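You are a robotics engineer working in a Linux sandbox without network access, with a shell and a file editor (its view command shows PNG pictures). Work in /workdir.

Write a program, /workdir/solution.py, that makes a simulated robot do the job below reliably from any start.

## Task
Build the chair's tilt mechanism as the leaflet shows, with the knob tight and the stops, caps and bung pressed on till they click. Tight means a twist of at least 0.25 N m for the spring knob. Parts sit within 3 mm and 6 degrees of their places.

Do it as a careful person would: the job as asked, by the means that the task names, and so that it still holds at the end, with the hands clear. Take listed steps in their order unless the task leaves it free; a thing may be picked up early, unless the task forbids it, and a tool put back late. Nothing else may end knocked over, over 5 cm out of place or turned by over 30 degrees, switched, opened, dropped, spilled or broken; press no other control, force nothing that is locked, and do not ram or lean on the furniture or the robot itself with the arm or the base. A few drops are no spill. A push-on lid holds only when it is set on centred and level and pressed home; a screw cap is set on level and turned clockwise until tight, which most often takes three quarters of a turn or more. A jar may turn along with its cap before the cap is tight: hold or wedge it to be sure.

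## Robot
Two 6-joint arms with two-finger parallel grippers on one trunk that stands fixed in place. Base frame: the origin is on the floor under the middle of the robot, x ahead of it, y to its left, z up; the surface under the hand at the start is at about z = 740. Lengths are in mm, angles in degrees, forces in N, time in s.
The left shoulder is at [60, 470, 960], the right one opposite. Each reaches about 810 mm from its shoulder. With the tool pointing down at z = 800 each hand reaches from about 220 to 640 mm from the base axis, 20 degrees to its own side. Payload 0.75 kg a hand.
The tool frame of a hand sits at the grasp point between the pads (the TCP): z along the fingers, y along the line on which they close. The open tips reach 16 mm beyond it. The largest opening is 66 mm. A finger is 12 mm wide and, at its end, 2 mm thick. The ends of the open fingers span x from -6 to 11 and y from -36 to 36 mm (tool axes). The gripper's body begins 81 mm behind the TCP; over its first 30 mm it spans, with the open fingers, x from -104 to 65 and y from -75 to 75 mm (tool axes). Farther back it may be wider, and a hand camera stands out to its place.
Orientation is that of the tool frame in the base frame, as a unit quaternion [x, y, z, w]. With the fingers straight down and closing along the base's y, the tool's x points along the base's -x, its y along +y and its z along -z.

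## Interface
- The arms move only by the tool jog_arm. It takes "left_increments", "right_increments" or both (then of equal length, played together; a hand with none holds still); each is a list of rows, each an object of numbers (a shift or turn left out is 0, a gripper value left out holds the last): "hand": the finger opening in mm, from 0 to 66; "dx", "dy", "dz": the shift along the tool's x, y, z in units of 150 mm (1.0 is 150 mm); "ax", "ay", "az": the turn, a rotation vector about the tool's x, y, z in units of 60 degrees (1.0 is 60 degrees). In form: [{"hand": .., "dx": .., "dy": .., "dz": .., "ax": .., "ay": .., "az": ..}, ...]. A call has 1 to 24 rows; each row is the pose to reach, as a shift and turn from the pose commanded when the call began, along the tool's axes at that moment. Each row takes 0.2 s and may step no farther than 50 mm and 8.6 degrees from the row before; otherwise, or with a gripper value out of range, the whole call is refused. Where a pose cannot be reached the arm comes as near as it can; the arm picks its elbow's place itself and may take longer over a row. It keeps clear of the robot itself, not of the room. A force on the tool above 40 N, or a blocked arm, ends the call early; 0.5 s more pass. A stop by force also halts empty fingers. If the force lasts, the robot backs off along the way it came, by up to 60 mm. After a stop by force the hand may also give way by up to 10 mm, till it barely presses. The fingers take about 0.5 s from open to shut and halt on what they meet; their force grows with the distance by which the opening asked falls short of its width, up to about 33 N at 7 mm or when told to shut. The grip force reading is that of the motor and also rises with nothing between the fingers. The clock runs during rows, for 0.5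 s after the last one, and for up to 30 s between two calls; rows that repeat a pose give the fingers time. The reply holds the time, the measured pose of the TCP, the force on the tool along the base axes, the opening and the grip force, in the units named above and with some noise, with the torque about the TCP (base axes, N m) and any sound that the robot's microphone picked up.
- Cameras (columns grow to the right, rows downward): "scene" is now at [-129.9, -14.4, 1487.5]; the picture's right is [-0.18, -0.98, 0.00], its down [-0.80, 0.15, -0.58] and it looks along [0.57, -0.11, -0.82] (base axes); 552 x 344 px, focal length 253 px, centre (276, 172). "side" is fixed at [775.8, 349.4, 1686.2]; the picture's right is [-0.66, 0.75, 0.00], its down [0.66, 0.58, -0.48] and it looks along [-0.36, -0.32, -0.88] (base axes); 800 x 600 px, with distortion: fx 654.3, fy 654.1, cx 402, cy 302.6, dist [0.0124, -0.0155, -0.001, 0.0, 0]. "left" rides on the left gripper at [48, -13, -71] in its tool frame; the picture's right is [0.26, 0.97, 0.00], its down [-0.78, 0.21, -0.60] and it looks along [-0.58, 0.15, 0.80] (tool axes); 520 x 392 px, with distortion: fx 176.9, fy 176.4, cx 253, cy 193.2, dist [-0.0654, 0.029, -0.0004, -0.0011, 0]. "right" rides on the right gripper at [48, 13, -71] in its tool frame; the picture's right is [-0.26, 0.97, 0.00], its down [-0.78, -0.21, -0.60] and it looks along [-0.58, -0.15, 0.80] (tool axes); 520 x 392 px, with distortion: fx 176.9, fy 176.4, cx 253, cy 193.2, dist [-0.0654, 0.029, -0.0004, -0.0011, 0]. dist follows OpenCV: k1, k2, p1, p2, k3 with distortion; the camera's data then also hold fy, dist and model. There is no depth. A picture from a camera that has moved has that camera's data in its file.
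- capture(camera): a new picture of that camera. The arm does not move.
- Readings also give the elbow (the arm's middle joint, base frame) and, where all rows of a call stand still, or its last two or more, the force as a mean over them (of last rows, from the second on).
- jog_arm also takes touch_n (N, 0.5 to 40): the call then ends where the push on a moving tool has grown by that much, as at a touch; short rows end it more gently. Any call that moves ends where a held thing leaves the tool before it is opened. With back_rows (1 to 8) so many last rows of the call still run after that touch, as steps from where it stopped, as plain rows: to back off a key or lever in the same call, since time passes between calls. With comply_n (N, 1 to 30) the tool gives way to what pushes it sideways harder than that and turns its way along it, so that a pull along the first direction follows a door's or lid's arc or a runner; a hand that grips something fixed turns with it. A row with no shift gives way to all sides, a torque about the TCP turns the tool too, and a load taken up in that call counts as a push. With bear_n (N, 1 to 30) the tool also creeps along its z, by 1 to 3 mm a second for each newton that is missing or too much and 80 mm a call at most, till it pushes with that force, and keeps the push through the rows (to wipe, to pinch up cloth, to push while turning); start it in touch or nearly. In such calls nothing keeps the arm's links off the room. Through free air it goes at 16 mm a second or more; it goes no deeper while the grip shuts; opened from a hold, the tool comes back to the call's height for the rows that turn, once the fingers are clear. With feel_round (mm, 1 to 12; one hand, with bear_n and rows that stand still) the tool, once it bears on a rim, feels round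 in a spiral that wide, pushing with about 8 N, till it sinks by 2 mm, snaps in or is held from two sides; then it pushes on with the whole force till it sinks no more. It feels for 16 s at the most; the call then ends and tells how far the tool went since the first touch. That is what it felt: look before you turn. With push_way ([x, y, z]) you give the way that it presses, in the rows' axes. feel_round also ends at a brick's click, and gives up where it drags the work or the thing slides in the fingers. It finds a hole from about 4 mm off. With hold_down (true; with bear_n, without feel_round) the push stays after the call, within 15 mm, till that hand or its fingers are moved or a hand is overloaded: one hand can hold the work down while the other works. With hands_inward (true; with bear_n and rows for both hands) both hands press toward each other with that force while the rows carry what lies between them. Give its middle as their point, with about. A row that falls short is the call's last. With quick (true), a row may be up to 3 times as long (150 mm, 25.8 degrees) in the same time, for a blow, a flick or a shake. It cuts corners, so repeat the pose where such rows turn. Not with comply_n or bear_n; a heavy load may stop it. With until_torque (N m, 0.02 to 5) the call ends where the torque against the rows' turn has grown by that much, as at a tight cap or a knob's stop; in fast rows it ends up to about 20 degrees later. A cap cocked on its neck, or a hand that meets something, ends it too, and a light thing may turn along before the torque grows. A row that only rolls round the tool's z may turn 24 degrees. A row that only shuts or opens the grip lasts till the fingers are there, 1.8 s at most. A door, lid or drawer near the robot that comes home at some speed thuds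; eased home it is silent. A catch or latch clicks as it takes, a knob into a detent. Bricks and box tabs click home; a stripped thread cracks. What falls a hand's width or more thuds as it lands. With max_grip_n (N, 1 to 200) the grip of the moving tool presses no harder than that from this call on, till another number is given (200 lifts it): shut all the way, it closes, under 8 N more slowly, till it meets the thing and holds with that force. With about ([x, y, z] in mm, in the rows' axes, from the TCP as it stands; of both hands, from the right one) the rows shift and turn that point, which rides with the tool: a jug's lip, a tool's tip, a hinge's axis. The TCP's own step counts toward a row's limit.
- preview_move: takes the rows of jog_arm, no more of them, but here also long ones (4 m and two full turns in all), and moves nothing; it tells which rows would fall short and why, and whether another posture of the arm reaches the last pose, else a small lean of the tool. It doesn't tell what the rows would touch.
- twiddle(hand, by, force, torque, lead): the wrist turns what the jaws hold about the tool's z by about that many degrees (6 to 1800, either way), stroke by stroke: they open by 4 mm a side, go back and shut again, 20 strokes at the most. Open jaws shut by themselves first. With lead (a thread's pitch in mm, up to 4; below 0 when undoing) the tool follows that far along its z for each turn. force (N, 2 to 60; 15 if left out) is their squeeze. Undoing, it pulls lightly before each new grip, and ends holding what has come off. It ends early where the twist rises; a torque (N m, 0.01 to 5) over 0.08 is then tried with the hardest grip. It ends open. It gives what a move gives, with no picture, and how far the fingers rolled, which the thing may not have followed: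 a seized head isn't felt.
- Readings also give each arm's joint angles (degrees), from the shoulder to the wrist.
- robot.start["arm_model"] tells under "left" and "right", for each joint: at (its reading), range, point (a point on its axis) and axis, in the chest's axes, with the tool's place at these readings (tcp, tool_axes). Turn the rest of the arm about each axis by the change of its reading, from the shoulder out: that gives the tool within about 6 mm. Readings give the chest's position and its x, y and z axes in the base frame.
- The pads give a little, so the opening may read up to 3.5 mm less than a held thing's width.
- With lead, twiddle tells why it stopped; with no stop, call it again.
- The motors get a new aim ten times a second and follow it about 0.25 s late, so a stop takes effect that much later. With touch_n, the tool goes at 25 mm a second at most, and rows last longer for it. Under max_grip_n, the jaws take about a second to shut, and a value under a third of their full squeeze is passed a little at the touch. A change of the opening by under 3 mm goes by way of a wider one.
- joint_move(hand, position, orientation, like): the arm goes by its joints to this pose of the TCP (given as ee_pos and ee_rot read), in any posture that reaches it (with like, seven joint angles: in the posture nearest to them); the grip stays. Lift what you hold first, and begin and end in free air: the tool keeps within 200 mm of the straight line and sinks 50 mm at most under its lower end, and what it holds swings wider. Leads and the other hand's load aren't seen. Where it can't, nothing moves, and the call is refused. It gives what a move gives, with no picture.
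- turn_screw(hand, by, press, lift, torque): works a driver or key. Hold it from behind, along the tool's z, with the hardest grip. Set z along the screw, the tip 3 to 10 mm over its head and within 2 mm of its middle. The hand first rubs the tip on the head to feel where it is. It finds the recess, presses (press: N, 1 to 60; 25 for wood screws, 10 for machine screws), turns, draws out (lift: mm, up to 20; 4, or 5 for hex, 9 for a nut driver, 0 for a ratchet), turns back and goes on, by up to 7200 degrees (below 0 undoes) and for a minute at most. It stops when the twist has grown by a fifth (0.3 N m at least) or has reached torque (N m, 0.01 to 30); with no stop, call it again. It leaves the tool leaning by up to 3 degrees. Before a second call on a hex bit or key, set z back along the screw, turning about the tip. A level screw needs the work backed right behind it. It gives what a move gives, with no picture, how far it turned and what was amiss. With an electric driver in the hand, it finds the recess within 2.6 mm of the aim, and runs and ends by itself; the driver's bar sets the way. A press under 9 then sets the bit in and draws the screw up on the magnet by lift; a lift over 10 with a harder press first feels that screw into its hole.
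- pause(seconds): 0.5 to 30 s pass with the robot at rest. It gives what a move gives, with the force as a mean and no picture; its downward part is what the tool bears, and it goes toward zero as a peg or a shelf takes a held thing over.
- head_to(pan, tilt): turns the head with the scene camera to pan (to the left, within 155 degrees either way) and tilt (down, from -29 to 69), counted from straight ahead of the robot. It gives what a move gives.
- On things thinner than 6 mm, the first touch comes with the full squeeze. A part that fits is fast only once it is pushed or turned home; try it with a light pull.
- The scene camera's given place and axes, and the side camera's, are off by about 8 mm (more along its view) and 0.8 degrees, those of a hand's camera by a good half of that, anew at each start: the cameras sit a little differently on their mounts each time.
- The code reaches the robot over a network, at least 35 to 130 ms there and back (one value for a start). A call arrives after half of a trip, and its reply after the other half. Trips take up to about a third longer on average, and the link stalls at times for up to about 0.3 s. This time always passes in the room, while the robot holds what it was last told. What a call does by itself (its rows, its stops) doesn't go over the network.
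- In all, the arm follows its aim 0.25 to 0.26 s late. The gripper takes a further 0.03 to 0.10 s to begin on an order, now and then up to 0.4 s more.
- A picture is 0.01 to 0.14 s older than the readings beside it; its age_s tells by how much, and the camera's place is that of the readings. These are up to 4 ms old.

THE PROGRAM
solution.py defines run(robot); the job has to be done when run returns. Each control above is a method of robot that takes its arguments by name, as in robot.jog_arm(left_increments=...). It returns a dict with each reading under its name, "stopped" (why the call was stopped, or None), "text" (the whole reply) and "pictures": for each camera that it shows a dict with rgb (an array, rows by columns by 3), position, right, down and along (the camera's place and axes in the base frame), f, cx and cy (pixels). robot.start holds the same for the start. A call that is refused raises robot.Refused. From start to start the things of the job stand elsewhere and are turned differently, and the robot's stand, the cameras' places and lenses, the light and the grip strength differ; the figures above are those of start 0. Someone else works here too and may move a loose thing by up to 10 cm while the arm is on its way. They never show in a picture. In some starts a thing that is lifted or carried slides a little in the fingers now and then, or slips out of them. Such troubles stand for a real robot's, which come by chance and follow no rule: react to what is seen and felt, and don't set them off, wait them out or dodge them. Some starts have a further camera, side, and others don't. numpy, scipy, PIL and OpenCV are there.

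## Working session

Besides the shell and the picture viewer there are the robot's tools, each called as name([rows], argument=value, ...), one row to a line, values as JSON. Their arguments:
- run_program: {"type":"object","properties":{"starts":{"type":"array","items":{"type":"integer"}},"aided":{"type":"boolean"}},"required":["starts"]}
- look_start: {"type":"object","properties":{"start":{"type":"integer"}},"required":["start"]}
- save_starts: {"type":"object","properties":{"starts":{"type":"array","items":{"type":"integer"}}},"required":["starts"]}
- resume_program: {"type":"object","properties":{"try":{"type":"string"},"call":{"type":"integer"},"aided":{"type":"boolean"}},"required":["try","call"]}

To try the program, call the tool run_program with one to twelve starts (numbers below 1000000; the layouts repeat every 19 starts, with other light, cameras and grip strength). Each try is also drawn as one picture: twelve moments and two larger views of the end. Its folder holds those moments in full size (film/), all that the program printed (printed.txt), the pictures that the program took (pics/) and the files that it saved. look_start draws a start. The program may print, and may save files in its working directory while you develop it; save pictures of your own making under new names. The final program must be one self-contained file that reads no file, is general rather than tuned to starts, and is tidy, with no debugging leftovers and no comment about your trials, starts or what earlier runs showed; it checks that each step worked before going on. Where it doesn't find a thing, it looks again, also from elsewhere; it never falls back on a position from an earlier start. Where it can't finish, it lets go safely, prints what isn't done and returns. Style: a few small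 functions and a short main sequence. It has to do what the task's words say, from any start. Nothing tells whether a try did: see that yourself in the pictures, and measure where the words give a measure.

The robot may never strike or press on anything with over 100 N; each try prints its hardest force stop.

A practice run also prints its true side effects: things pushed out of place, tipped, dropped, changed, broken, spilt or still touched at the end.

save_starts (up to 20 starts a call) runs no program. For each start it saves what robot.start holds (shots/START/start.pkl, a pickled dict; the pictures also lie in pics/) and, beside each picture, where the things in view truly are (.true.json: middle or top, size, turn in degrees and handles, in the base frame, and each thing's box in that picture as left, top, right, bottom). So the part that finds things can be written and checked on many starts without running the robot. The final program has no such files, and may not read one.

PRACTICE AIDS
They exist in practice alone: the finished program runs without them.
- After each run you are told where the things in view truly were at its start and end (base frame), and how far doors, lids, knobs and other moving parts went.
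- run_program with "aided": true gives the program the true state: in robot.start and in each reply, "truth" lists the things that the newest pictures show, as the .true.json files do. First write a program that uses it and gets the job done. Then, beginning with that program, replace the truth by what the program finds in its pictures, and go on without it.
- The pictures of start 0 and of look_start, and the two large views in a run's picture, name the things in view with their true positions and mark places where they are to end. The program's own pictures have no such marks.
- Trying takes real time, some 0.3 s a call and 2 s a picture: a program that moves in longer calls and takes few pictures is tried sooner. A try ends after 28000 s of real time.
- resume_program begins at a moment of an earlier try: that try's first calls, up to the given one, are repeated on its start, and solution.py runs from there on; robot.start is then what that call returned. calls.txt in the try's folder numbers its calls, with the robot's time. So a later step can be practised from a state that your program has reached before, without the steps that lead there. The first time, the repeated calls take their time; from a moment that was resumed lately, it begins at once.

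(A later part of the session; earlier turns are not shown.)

```bash
cd /workdir; cat src/arm.py
```

```text
from parts import *
def say(*a): #dbg
    with open("out.txt", "a") as f: print(*a, file=f) #dbg
import re
from scipy.optimize import least_squares

JOINTS = [0, 1, 3, 4, 5, 6]
PLAY = np.array([0.26, 0.68, 0.42, 0.1, 0.1, 0.2])
SAFE = 910.0
SAG = np.array([0, 0.55, 0, 0, 0, 0])
STIFFNESS = np.array([78, 190, 212, 44, 66, 25.0])


class Trouble(Exception):
    """Something did not go as planned."""


def gap_between(A, B):
    """Shift and turn from A to B along the base axes."""
    return np.r_[B[:3, 3] - A[:3, 3], Rotation.from_matrix(B[:3, :3] @ A[:3, :3].T).as_rotvec(degrees=True)]


def between(A, B, share):
    d = gap_between(A, B) * share
    return pose(A[:3, 3] + d[:3], to_pose(d)[:3, :3] @ A[:3, :3])


class Chain:
    """An arm's kinematics. Joint angles are in degrees, and the last one counts about the tool's z."""

    def __init__(self, start, hand):
        model, chest = start["arm_model"][hand], np.array(start["chest position"])
        self.signs = np.r_[np.ones(5), np.sign(np.dot(model["axis"][-1], model["tool_axes"][2]))]
        self.at, self.range = np.array(model["at"])[JOINTS] * self.signs, np.array(model["range"])[JOINTS]
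        self.points, self.axes = np.array(model["point"])[JOINTS] + chest, unit(model["axis"])[JOINTS] * self.signs[:, None]
        self.tool = pose(model["tcp"] + chest, Rotation.from_matrix(np.transpose(model["tool_axes"])).as_matrix())

    def place(self, q):
        """The tool's pose, and how it changes with each joint."""
        turns = Rotation.from_rotvec(self.axes * (q - self.at)[:, None], degrees=True).as_matrix()
        R, p, axes, points = np.eye(3), np.zeros(3), np.zeros((6, 3)), np.zeros((6, 3))
        for k, (step, axis, point) in enumerate(zip(turns, self.axes, self.points)):
            axes[k], points[k] = R @ axis, R @ point + p
            R, p = R @ step, p + R @ (point - step @ point)
        T = pose(p, R) @ self.tool
        return T, np.vstack([np.radians(np.cross(axes, T[:3, 3] - points)).T, axes.T])

    def solve(self, T, q):
        """The joint angles near q that give the pose T, or None."""
        q = np.array(q, float)
        for _ in range(30):
            now, J = self.place(q)
            miss = gap_between(now, T)
            if np.abs(miss).max() < 0.005:
                inside = np.all((q > self.range[:, 0] + 3) & (q < self.range[:, 1] - 3))
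                return q if inside else None
            step = np.linalg.solve(J.T @ J + 1e-4 * np.eye(6), J.T @ miss)
            q += step * min(1, 25 / np.abs(step).max())
        return None

    def posture(self, T):
        """Joint angles for the pose T with the elbow up and the wrist bent down, or None."""
        upper, fore, hand = (np.linalg.norm(b - a) for a, b in ((self.points[1], self.points[2]),
                             (self.points[2], self.points[4]), (self.points[4], self.tool[:3, 3])))
        wrist = T[:3, 3] - hand * T[:3, 2] - self.points[1]
        far = np.linalg.norm(wrist)
        if not 150 < far < upper + fore - 5:
            return None
        slope = np.degrees(np.arccos(wrist[2] / far))
        lift = np.degrees(np.arccos((upper ** 2 + far ** 2 - fore ** 2) / (2 * upper * far)))
        drop = np.degrees(np.arccos((fore ** 2 + far ** 2 - upper ** 2) / (2 * fore * far)))
        shoulder = slope - lift - np.degrees(np.arccos(unit(self.points[2] - self.points[1])[2])) + self.at[1]
        q = np.array([np.degrees(np.arctan2(wrist[1], wrist[0])) * self.axes[0, 2], shoulder, slope + drop - shoulder, 0, 0, 0])
        straight, J = self.place(q)
        F = frame(J[3:, 3], np.cross(J[3:, 4], J[3:, 3]))
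        q[3:] = Rotation.from_matrix(F.T @ T[:3, :3] @ straight[:3, :3].T @ F).as_euler("ZYZ", degrees=True)
        q[5] *= np.sign(J[3:, 3] @ J[3:, 5])
        return self.solve(T, q) if q[4] > 12 and abs(q[3]) < 135 else None


def tool_axes(heading, pitch):
    """Fingers that close level, the camera's side toward the heading, and the tips swung that way by pitch."""
    return turn(Z, heading) @ turn(Y, -pitch) @ np.diag([1.0, -1, -1])


class Arm:
    """One arm with its hand camera. Poses are true ones, as far as the readings' errors are known."""

    def __init__(self, robot, hand, sounds):
        self.robot, self.hand, self.side, self.sounds = robot, hand, 1 if hand == "left" else -1, sounds
        self.chain = Chain(robot.start, hand)
        self.read(robot.start)
        self.mount = inv(self.chain.place(self.q)[0]) @ View(robot.start["pictures"][hand]).place
        self.aim, self.error, self.white, self.busy, self.wall = self.q + SAG, np.zeros(9), np.ones(3), None, 640

    def read(self, reply):
        self.reply, self.gap = reply, reply[self.hand + "_finger_gap"]
        q = np.array(reply[self.hand + "_joint angles"])[JOINTS] * self.chain.signs
        told = pose(reply[self.hand + "_ee_pos"], Rotation.from_quat(reply[self.hand + "_ee_rot"]).as_matrix())
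        now, J = self.chain.place(q)
        self.q = q + np.linalg.solve(J.T @ J + 0.3 * np.eye(6), J.T @ gap_between(now, told))

    def true(self, q=None, error=None):
        q, error = self.q if q is None else q, self.error if error is None else error
        return pose(error[6:]) @ self.chain.place(q + error[:6])[0]

    def solve(self, T, near):
        q = self.chain.solve(pose(-self.error[6:]) @ T, near + self.error[:6])
        return None if q is None else q - self.error[:6]

    def reach(self, T):
        q = self.solve(T, self.q)
        if q is None:
            raise Trouble("a pose is out of reach")
        return q

    def leeway(self, T):
        """How far the hand and the wrist stay from a wall beside the table, and from the robot's own front."""
        x, y, z = apply(T, HAND_BOUNDS).T
        return min(self.wall - (y * self.side).max(), np.maximum(x - 180, z - 865).min(), max(T[0, 3] - 215, T[2, 3] - 865))

    def posture(self, T):
        q = self.chain.posture(pose(-self.error[6:]) @ T) if self.leeway(T) > 0 else None
        return None if q is None else q - self.error[:6]

    def listen(self, reply):
        """Notes the sounds of parts that click on or come off."""
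        self.sounds += re.findall(r"\b(snap|pop)\b", reply["text"])
        return reply

    def jog(self, aims, grip=None, **options):
        """Commands these joint angles, one row each; tells whether they ran through without a stop on torque."""
        back = inv(self.chain.place(self.aim)[0])
        rows = [to_vector(back @ self.chain.place(q)[0]) / (150, 150, 150, 60, 60, 60) for q in aims]
        rows = [dict(zip(("dx", "dy", "dz", "ax", "ay", "az"), map(float, row))) for row in rows]
        if grip is not None:
            rows[0]["hand"] = float(grip)
        self.read(self.listen(self.robot.jog_arm(**{self.hand + "_increments": rows}, **options)))
        short = "out of reach" in self.reply["text"] and np.abs(self.q + SAG - aims[-1]).max() > 2
        stopped = self.reply["stopped"] or (short and "out of reach")
        self.aim = self.q + SAG if stopped else np.array(aims[-1])
        if stopped and not (options and "torque" in stopped):
            raise Trouble("the %s arm was stopped: %s" % (self.hand, stopped))
        return not stopped

    def follow(self, path, grip=None, trust=0.7):
        """Runs along joint angles, leading each joint by its friction, and learns from where it ends."""
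        aims, last, lead = [], self.q, self.aim - self.q - SAG
        for q in path:
            moves = np.clip((np.abs(q - last) - 0.02) / 0.06, 0, 1)
            lead = moves * np.sign(q - last) * PLAY + (1 - moves) * np.clip(lead, -PLAY, PLAY)
            aims.append(q + SAG + lead)
            last = q
        aims = self.subdivide([self.aim] + aims)
        for k in range(0, len(aims), 20):
            rows = aims[k:k + 20]
            self.jog(rows + rows[-1:] * (k + 20 >= len(aims)), grip)
        self.aim = self.aim + trust * (self.q - path[-1])

    def subdivide(self, aims):
        out = []
        for a, b in zip(aims, aims[1:]):
            d = gap_between(self.chain.place(a)[0], self.chain.place(b)[0])
            n = int(max(np.linalg.norm(d[:3]) / 44, np.linalg.norm(d[3:]) / 7.6, np.abs(b - a).max() / 12)) + 1
            out += [a + (b - a) * (k + 1) / n for k in range(n)]
        return out

    def line(self, T, step):
        """Joint angles along the straight way to T, as far as the arm can go, and whether that is all the way."""
        path, A = [self.q], self.true()
        d = gap_between(A, T)
        n = int(max(np.linalg.norm(d[:3]) / step, np.linalg.norm(d[3:]) / 6)) + 1
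        for k in range(n):
            q = self.solve(between(A, T, (k + 1) / n), path[-1])
            if q is None or np.abs(q - path[-1]).max() > 45:
                break
            path.append(q)
        return path, len(path) > n

    def move(self, T, grip=None, within=None, step=30.0, trust=0.7):
        """Goes straight to T, and corrects until it is within so many mm; tells whether the way was free."""
        miss = np.zeros(6)
        for _ in range(5):
            path, whole = self.line(T, step)
            if not whole:
                raise Trouble("a pose is out of reach")
            self.follow(path[1:], grip, trust)
            miss, before = gap_between(self.true(), T) * (1, 1, 1, 0.5, 0.5, 0.5), miss
            if within is None or np.linalg.norm(miss) < within:
                break
            if np.linalg.norm(before) > 5 and miss @ before > 0.8 * before @ before:
                say('   BLOCKED', gap_between(self.true(), T), '#%d' % self.robot.n)
                self.relax()
                return False
        return True

    def retreat(self, shift):
        """Goes off by this shift, and upward where the arm cannot."""
        T = pose(shift) @ self.true()
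        path = self.line(T, 10)[0]
        self.follow(path + self.climb(path[-1], T[2, 3])[1:])

    def land(self, T, way, at=(0, 0, 0), first=()):
        """Comes up to T along the way, each joint from one side, till this point of the tool lands well."""
        q = self.reach(T)
        back = self.reach(pose(-4 * way) @ T) - q
        back = np.sign(back) * np.maximum(np.abs(back), 0.3)
        for _ in range(4):
            self.follow([*first, q + back, q + back, q + back / 2, q])
            miss, first = apply(self.true(), at) - apply(T, at), ()
            say('  land', miss)
            if np.linalg.norm(miss - way * (miss @ way) / 2) < 1:
                break

    def roll(self, by, step, **options):
        """Turns the last joint alone."""
        shares = np.linspace(0, by, int(abs(by) / step) + 2)[1:]
        return self.jog([self.aim + (0, 0, 0, 0, 0, share) for share in shares], **options)

    def travel(self, T, grip=None, height=SAFE):
        """Goes up, over by its joints, and down to T."""
        end = self.posture(T)
        if end is None:
            raise Trouble("a pose is out of reach")
        rise, sink = self.climb(self.q, height), self.climb(end, height)
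        over = np.linspace(rise[-1], sink[-1], int(np.abs(rise[-1] - sink[-1]).max() / 6) + 2)[1:]
        for q in over[:-1]:
            while self.true(q)[2, 3] < height - 15:
                q[1] -= 1
        self.follow(rise[1:] + list(over) + sink[-2::-1], grip)

    def climb(self, q, height):
        """Joint angles from q up to a height: straight as far as the arm reaches, then by the shoulder."""
        path = [q]
        while self.true(path[-1])[2, 3] < height - 1:
            T = self.true(path[-1])
            q = self.solve(pose(Z * min(30, height - T[2, 3])) @ T, path[-1])
            smooth = q is not None and np.abs(q - path[-1]).max() < 20
            path.append(q if smooth else path[-1] - (0, 2.5, 0, 0, 0, 0))
        return path

    def push(self, force, q, at=(0, 0, 10), way=None, steps=3):
        """Leans the soft joints beyond the angles q so far that a point of the tool pushes with this force.

        Each joint is also led by its friction, for a move along the way.
        """
        T, J = self.chain.place(q)
        levers = np.degrees(J[:3]) + np.cross(J[3:].T, T[:3, :3] @ at).T
        lean = np.degrees(levers.T @ force / 1000 / STIFFNESS)
        rates = np.linalg.solve(J.T @ J + 1e-3 * np.eye(6), J[:3].T @ unit(force if way is None else way))
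        aim = q + SAG + lean + PLAY * np.clip(rates / 0.015, -1, 1)
        self.jog(self.subdivide(list(np.linspace(self.aim, aim, steps + 1))) + [aim])

    def relax(self):
        self.push(np.zeros(3), self.q, steps=2)

    def grip(self, opening):
        self.jog([self.aim], opening)

    def look(self):
        """A picture, with the joint angles and the opening that go with it."""
        view = View(self.listen(self.robot.capture(camera=self.hand))["pictures"][self.hand])
        view.q, view.gap = self.q, self.gap
        return self.situate(view)

    def situate(self, view):
        look_of.cache_clear()
        view.place, view.white, view.maps = self.true(view.q) @ self.mount, self.white, {}
        view.veils = [(FINGERS[s], inv(self.mount) @ pose(Y * s * view.gap / 2)) for s in (-1, 1)] + [RAIL]
        return view

    def outward(self, spot):
        return heading_of(spot - self.chain.points[1])

    def distance(self, spots):
        """How far the spots are from the shoulder, seen from above."""
        return np.linalg.norm(spots[..., :2] - self.chain.points[1, :2], axis=-1)

    def viewpoint(self, spot, heading, pitch, distance):
        """The tool pose from which the camera has the spot ahead of the fingers."""
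        R = tool_axes(heading, pitch)
        return pose(spot - R @ (self.mount[:3, 3] + Z * distance), R)

    def park(self, grip=None):
        T = pose((360, 400 * self.side, 960), tool_axes(-120 * self.side, 0))
        if grip is not None or np.linalg.norm(gap_between(T, self.true())) > 30:
            self.travel(T, grip)

    def fit_mount(self, views):
        """Finds how the camera sits on the hand from the outlines of the fingers."""
        fingers = {s: finger_model(s, "finger") for s in (-1, 1)}
        shifts, score = grid(*[np.arange(-13.5, 14, 1.5)] * 3), 0
        for view in views[:3]:
            for s in (-1, 1):
                T = inv(self.mount) @ pose(Y * s * view.gap / 2)
                moves = np.tile(T, (len(shifts), 1, 1))
                moves[:, :3, 3] -= shifts @ T[:3, :3].T
                score = score + scan(view, (fingers[s], T), [], moves, 2.5)
        first, nominal = shifts[np.argmax(score)], self.mount

        def mount(x):
            return pose(x[:3]) @ nominal @ to_pose(np.r_[0, 0, 0, x[3:]])

        def finger(view, s):
            return lambda x: inv(mount(x)) @ pose(Y * s * view.gap / 2)

        scenes = [(v, fingers[s], finger(v, s), lambda x, v=v, s=s: [(FINGERS[-s], finger(v, -s)(x))])
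                  for v in views for s in (-1, 1)]
        x = fit(scenes, (8, 8, 8, 0.3, 0.3, 0.3), (5, 3, 2, 2), np.r_[first, 0, 0, 0], 1.5)[0]
        self.mount = mount(x)
```

```bash
cd /workdir; cat src/parts.py src/plan.py; cat build.py
```

```text
from edge import *

TABLE, TRAY, CRADLE = 740.0, 752.0, 776.0
PEGS = [(-19, -72, 0), (19, -72, 0), (12, 90, 0)]
PIVOT, STUD = np.array([0, -10, 30.0]), np.array([0, 46, 0.0])
THREAD, PITCH = 7.0, 1.25


def plate_model():
    solids = [box((-75, 75), (-110, 110), (0, 4), "dark"), Rod(4.8, 4, 58, "veil", STUD),
              Rod(5, 58, 91, "steel", STUD), Rod((5, 4), 91, 92, "steel", STUD)]
    solids += [Rod(4, 0, 4, None, (x, y, 0)) for x in (-60, 60) for y in (-95, 95)]
    solids += [Rod(2.5, 11.5, 11.8, "steel", peg) for peg in PEGS]
    for x in (-1, 1):
        solids += [box((31.3 * x, 45.1 * x), (-26, 6), (4, 19), "dark"),
                   Rod(16, 31.3 * x, 45.1 * x, "dark", PIVOT, X), Rod(8.3, 31.3 * x, 45.1 * x, None, PIVOT, X)]
    return solids


def rocker_model():
    barrel, socket = (0, -56, 14), (0, -107, 0)
    return [box((-30, 30), (-132, -68.4), (0, 28), "steel"), box((-26, 26), (-68.4, 54), (0, 7), "steel"),
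            Rod(13.8, -30, 30, "steel", barrel, X), Rod(18, 28, 50, "steel", socket), Rod(14, 28, 50, None, socket),
            Rod(5.8, 0, 7, None), box((-30, 30), (-112, -104), (10, 18), None), Rod(5.2, -30, 30, None, barrel, X)]


def cap_model(radius, height, bore, paint):
    return [Rod((radius - 0.7, radius), 0, 0.7, paint), Rod(radius, 0.7, height - 0.9, paint),
            Rod((radius, radius - 0.9), height - 0.9, height, paint), Rod(bore, 0, height - 4, None)]


def finger_model(side, paint):
    wedge = [(x, y, 16) for x in (8.5, -1.6) for y in (0, 0.3)] + grid((19.9, -17.4), (3.9, 21.4), (-36,)).tolist()
    root = [(x, y, z) for y in (4, 24.5) for x, z in ((20, -36), (-17.4, -36), (27, -56), (21, -80), (-22, -80), (-22, -52))]
    return [Block(np.multiply(wedge, (1, side, 1)), paint), Block(np.multiply(root, (1, side, 1)), "veil"),
            Rod(13.5, 4.5 * side, 24.5 * side, "veil", (14.8, 0, -51.2), Y)]


MODELS = {
    "plate": plate_model(),
    "rocker": rocker_model(),
    "stop": cap_model(8.6, 12, 2.6, "yellow"),
    "bush": [Rod((7.1, 7.85), 0, 1, "white"), Rod(7.85, 1, 14, "white"), Rod(11.85, 14, 22, "white"), Rod(5.2, 0, 22, None)],
    "pin": [Rod((3.4, 4.9), 0, 3, "brass"), Rod(4.9, 3, 122, "brass"), Rod(9.55, 122, 137, "brass")],
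    "pin cap": cap_model(10.1, 18, 5.2, "red"),
    "lever": [Rod((2.6, 3.6), 0, 2, "steel"), Rod(3.6, 2, 152, "steel"), Rod(6.5, 73, 77, "steel"),
              box((-6, 6), (-15.3, 15.3), (151, 198), "dark")],
    "lever cap": cap_model(8.1, 18, 3.8, "blue"),
    "seat": [Rod(18.4, 0, 6.5, "brass"), Rod(10.2, 6.5, 12, "brass"), Rod(5.5, 0, 12, None)],
    "spring": [Rod((13.9, 15.1), 0, 1.7, "green"), Rod(15.1, 1.7, 42.3, "green"), Rod((15.1, 13.9), 42.3, 44, "green"),
               Rod(11.5, 0, 44, None)],
    "washer": [Rod(18.2, 0, 5, "white"), Rod(5.8, 0, 5, None)],
    "knob": [Rod(24.5, 0, 27, "dark"), Rod((22.5, 20), 27, 33, "dark")],
    "bung": [Rod((11.3, 12), 0, 2, "orange"), Rod(12, 2, 12, "orange"), Rod(18, 12, 23.5, "orange"), Rod((18, 16.7), 23.5, 25, "orange")],
}
FINGERS = {side: finger_model(side, "veil") for side in (-1, 1)}
RAIL = ([box((-40, 40), (8, 30), (5, 10), "veil")], np.eye(4))


def corners(name):
    return np.vstack([apply(s.place, s.corners) for s in MODELS[name] if s.paint])


def middle(name):
    return (corners(name).min(0) + corners(name).max(0)) / 2


def long(name):
    return np.ptp(corners(name), axis=0).max() > 100


def skin(name):
    """Points all over the part."""
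    return np.vstack([apply(s.place, s.edges(1000 * X, 8)[:, :3]) for s in MODELS[name] if s.paint])


def shell(low, high, step):
    """Points on the walls between two level rectangles, each given as (x from, x to, y from, y to, z)."""
    points = []
    for x0, x1, y0, y1, z in np.linspace(low, high, int(abs(high[4] - low[4]) / step) + 2):
        xs, ys = (np.linspace(a, b, int(abs(b - a) / step) + 2) for a, b in ((x0, x1), (y0, y1)))
        points += [grid(xs, (y0, y1), (z,)), grid((x0, x1), ys, (z,))]
    return np.unique(np.vstack(points), axis=0)


FINGER_SHELL = np.vstack([shell((-1.6, 8.5, 0, 2, 16), (-17.4, 20, 3.9, 21.4, -36), 4),
                          shell((-22, 28, 4, 24.5, -42), (-22, 28, 4, 24.5, -80), 7)])
BODY_SHELL = np.vstack([shell((-35, 35, -75, 75, -81), (-35, 35, -75, 75, -150), 14),
                        shell((-104, -35, -25, 25, -103), (-104, -35, -25, 25, -150), 14),
                        shell((30, 66, -35, 35, -66), (30, 66, -35, 35, -110), 12),
                        grid(np.arange(-35, 36, 7), np.linspace(-75, 75, 22), [-81]),
                        grid(np.arange(-28, 29, 7), np.arange(-21, 22, 7), [-70]),
                        grid(np.linspace(-104, -35, 11), np.linspace(-25, 25, 8), [-103]),
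                        grid(np.linspace(30, 66, 6), np.arange(-35, 36, 7), [-66])])
HAND_BOUNDS = np.vstack([grid((-35, 35), (-75, 75), (-81, -150)), grid((-104, 66), (-30, 30), (-100, -150)),
                         grid((-45, 45), (-45, 45), (-170, -230))])


def hand_model(opening):
    fingers = [Block(s.corners + side * opening / 2 * Y, "veil") for side in (-1, 1) for s in FINGERS[side][:2]]
    return fingers + [box((-35, 35), (-75, 75), (-210, -81), "veil"), box((-104, -35), (-25, 25), (-150, -103), "veil"),
                      box((30, 66), (-35, 35), (-110, -66), "veil")]


def hand_shell(openings):
    finger = np.vstack([FINGER_SHELL + Y * opening / 2 for opening in np.ravel(openings)])
    return np.vstack([finger, finger * (1, -1, 1), BODY_SHELL])


class Kind:
    """How a part is handled. It goes in along its -z, with the end at its origin first.

    spot: where the pads take it; width: its width there; beyond: how far the tips pass that spot;
    entry: how far from its place it meets the rim that it must pass; force: the hardest push that it may need;
    leans: the angles between tool and part for fitting it, the best one first; tilts: how it can rest;
    support: what the other hand does meanwhile; spins: the turns about its z that leave it the same, if it is
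    not round; stage: how far from its place a rod is taken anew, and where; bore: whether it has a blind hole;
    aim: where the search for the way in begins.
    """

    def __init__(self, spot, width, beyond, entry, force, leans, tilts,
                 support=None, spins=None, stage=None, bore=False, clicks=False, aim=(0, 0)):
        self.spot, self.width, self.beyond, self.entry, self.force = np.array(spot, float), width, beyond, entry, force
        self.leans, self.tilts, self.support, self.spins, self.stage, self.bore = leans, tilts, support, spins, stage, bore
        self.clicks, self.aim = clicks, aim


DOWN, LEVEL = (15, 0, 5, 10, 20, 25, 30, 35), (-55, -45, -50, -60, -65)
KINDS = {
    "stop": Kind((0, 0, 8), 17, 4.5, 8, 6, DOWN, (0, 90), bore=True, clicks=True),
    "rocker": Kind((0, -107, 41), 36, 9, 76, 8, DOWN, (0,), spins=(0,), aim=(-0.5, -1.7)),
    "bush": Kind((0, 0, 21), 23.7, 4, 13.5, 8, LEVEL, (0, 82, 180), "brace"),
    "pin": Kind((0, 0, 80), 10, 5, 122, 8, (-50, *LEVEL), (88,), "back", stage=(54, 132)),
    "pin cap": Kind((0, 0, 13), 20, 3, 15, 8, LEVEL, (0, 90), "back", bore=True, clicks=True),
    "lever": Kind((0, 0, 55), 7, 5, 74.5, 8, (-50, *LEVEL), (89,), "brace", spins=(0, 180), stage=(32, 90)),
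    "lever cap": Kind((0, 0, 13), 16, 2, 14.5, 8, LEVEL, (0, 90), "back", bore=True, clicks=True),
    "seat": Kind((0, 0, 4.5), 37, 3, 69, 6, DOWN, (0, 180)),
    "spring": Kind((0, 0, 30), 30.5, 10, 8.5, 6, DOWN, (0, 90)),
    "washer": Kind((0, 0, 3), 36.4, 3.5, 18.5, 6, DOWN, (0,)),
    "knob": Kind((0, 0, 23), 47, 9, 14, 4, (0,), (0, 90), bore=True),
    "bung": Kind((0, 0, 20), 36, 4.5, 13, 6, DOWN, (0, 65, 180), clicks=True),
}


def sideways(x, y, side):
    return pose((x, y, PIVOT[2]), frame(side * X, Z))


STEPS = [("stop", pose(np.add(peg, 4 * Z))) for peg in PEGS] + [
    ("rocker", pose(STUD + 16 * Z)),
    ("bush", sideways(31.1, PIVOT[1], 1)),
    ("bush", sideways(-31.1, PIVOT[1], -1)),
    ("pin", sideways(-69, PIVOT[1], 1)),
    ("pin cap", sideways(-53.1, PIVOT[1], -1)),
    ("lever", sideways(44.5, -62, -1)),
    ("lever cap", sideways(30, -62, 1)),
    ("seat", pose(STUD + 23 * Z)),
    ("spring", pose(STUD + 29.5 * Z)),
    ("washer", pose(STUD + 73.5 * Z)),
    ("knob", pose(STUD + 78.5 * Z)),
    ("bung", pose(PIVOT + (0, -51, 23))),
]
from find import *

GROUND = ([box((0, 1200), (-900, 900), (TABLE - 30, TABLE), "")], np.eye(4))


class Part:
    """A part with its pose, if it was found; sure tells whether that pose can be gone by."""

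    def __init__(self, name, place, sure=False):
        self.name, self.kind, self.place, self.sure = name, KINDS[name], place, sure

    def middle(self):
        return apply(self.place, middle(self.name))


class Plan:
    """An arm, its grasp in the part's frame, and the pose that it brings the part to."""

    def __init__(self, cost, arm, grasp, goal):
        self.cost, self.arm, self.grasp, self.goal = cost, arm, grasp, goal


def grasp(name, spin, lean, short=0):
    """The tool's pose in the part's frame. The knob is held on the wrist's axis, the others between the tips."""
    kind = KINDS[name]
    return pose(kind.spot, tool_axes(spin, lean)) @ pose((0 if name == "knob" else -3.3, 0, kind.beyond - 16 - short))


def strain(arm, T):
    """How awkward a pose is for the arm; infinite if it is out of reach."""
    q = arm.posture(T)
    if q is None:
        return np.inf
    beyond = 30 - q[4], abs(q[3]) - 70, abs(q[5]) - 150, 50 - q[2], q[1] - 56, 30 - arm.leeway(T)
    return np.sum(np.maximum(beyond, 0) / (12, 30, 12, 10, 2, 3))


def crowding(T, openings, bodies):
    """How near the hand comes to the bodies; infinite if it meets one."""
    points = apply(T, hand_shell(openings))
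    gaps = np.array([clearance(points, body) for body in bodies])
    return np.inf if gaps.min() < -0.5 else np.sum(6 * np.exp(-gaps / 3.5))


def cheapest(options, effort, hindrance):
    """The option with the least sum of two costs, or None; the second is worked out only where it can matter."""
    best, least = None, np.inf
    for cost, option in sorted(((effort(*option), option) for option in options), key=lambda pair: pair[0]):
        if cost >= least:
            break
        cost += hindrance(*option)
        if cost < least:
            best, least = option, cost
    return best


def ways_to_hold(arm, name, place, opening, bodies, clear_of, leans):
    """For each (spin, lean) with which the arm can hold the part there and get clear: its cost, and how short it must be."""
    kind, ways = KINDS[name], {}
    bodies = [b for b in bodies if clearance(apply(place, kind.spot)[None], b, 190) < 190]
    first = 0 if kind.spins or abs(place[2, 2]) > 0.999 else heading_of(place[2])
    for spin in (0, 180) if kind.spins else first + np.arange(0, 360, 15):
        for lean in leans:
            T = place @ grasp(name, spin, lean)
            cost = 8 * abs(T[2, 1]) + strain(arm, T) if T[2, 2] < -0.55 and abs(T[2, 1]) < 0.55 else np.inf
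            cost += strain(arm, clear_of(T)) if cost < np.inf else 0
            for short in np.arange(0, kind.beyond, 2) if cost < np.inf else ():
                crowd = crowding(T @ pose(-short * Z), (kind.width, opening), bodies)
                if crowd < np.inf:
                    ways[spin, lean] = cost + crowd + short, short
                    break
    return ways


def pairings(arm, part, goal, rise, bodies, leans, slack):
    """All ways to take the part and have it at the goal, where it may be askew by the slack."""
    kind = part.kind
    puts = ways_to_hold(arm, part.name, goal, kind.width + 8, bodies, lambda T: pose(rise) @ T, leans)
    picks = ways_to_hold(arm, part.name, part.place, min(kind.width + 12, 66), bodies, lambda T: T @ pose(-60 * Z),
                         {wrapped(lean + more) for _, lean in puts for more in range(-slack, slack + 1, 5)})
    return [(a + b + abs(wrapped(lean - lean2)) / 8, spin, lean, max(short, short2), spin2, lean2)
            for (spin, lean), (a, short) in picks.items() for (spin2, lean2), (b, short2) in puts.items()
            if abs(wrapped(lean - lean2)) <= slack and (not kind.spins or (spin2 - spin) % 360 in kind.spins)]


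def plan_fitting(arm, part, goal, bodies):
    """The best way to take the part and fit it with this arm, or None."""
    kind = part.kind
    out = kind.stage[0] if kind.stage else 0
    ways = pairings(arm, part, goal @ pose(out * Z), (kind.entry + 12 - out) * goal[:3, 2], bodies, set(kind.leans), 0)
    if not ways:
        return None
    cost, spin, lean, short, spin2, _ = min((way[0] + abs(way[2] - kind.leans[0]) / 12, *way[1:]) for way in ways)
    return Plan(cost, arm, grasp(part.name, spin, lean, short), goal @ flat(0, 0, spin2 - spin))


def plan_laying(arm, part, rest, bodies):
    """The best way to take the part and let it come to this rest, or None."""
    ways = pairings(arm, part, rest, 45 * Z, bodies, range(-180, 180, 10), 20)
    if not ways:
        return None
    cost, spin, lean, short, spin2, lean2 = min(ways)
    G, points = grasp(part.name, spin, lean, short), corners(part.name)
    goal = rest @ grasp(part.name, spin2, lean2, short) @ inv(G)
    return Plan(cost, arm, G, pose((apply(rest, points)[:, 2].min() - apply(goal, points)[:, 2].min()) * Z) @ goal)

"""build.py MAIN [RUN:CALL] [final]"""
import sys, re, base64, zlib
args = sys.argv[1:]
final = 'final' in args
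res = [a for a in args if ':' in a]
extra = [a for a in args if ':' not in a and a != 'final']
mods = [m for m in 'geo edge parts arm dbg survey find plan hands job'.split() if not (final and m == 'dbg')]
import os
mods = [m for m in mods if os.path.exists(f'/workdir/src/{m}.py')] + extra
imports, body = [], []
for m in mods:
    keep = []
    for l in open(f'/workdir/src/{m}.py').read().split('\n'):
        if re.match(r'from \w+ import \*', l): continue
        if final and (re.match(r'\s*(say|noted|checkpoint|verify|\w+\.note)\(', l) or l.endswith('#dbg')): continue
        if re.match(r'(import |from \S+ import )', l):
            if l not in imports: imports.append(l)
        elif l == 'RESUME = None' and res:
            run, call = res[0].split(':')
            keep.append('RESUME = %r' % base64.b64encode(zlib.compress(open(f'/workdir/runs/{run}/state_{call}.pkl', 'rb').read())).decode())
        else: keep.append(l)
    body.append('\n'.join(keep).strip('\n'))
head = open('/workdir/src/head.txt').read() if os.path.exists('/workdir/src/head.txt') else ''
open('/workdir/solution.py', 'w').write(head + '\n'.join(sorted(imports, key=lambda l: (l.startswith('from'), l))) + '\n\n' + '\n\n\n'.join(body) + '\n')
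```

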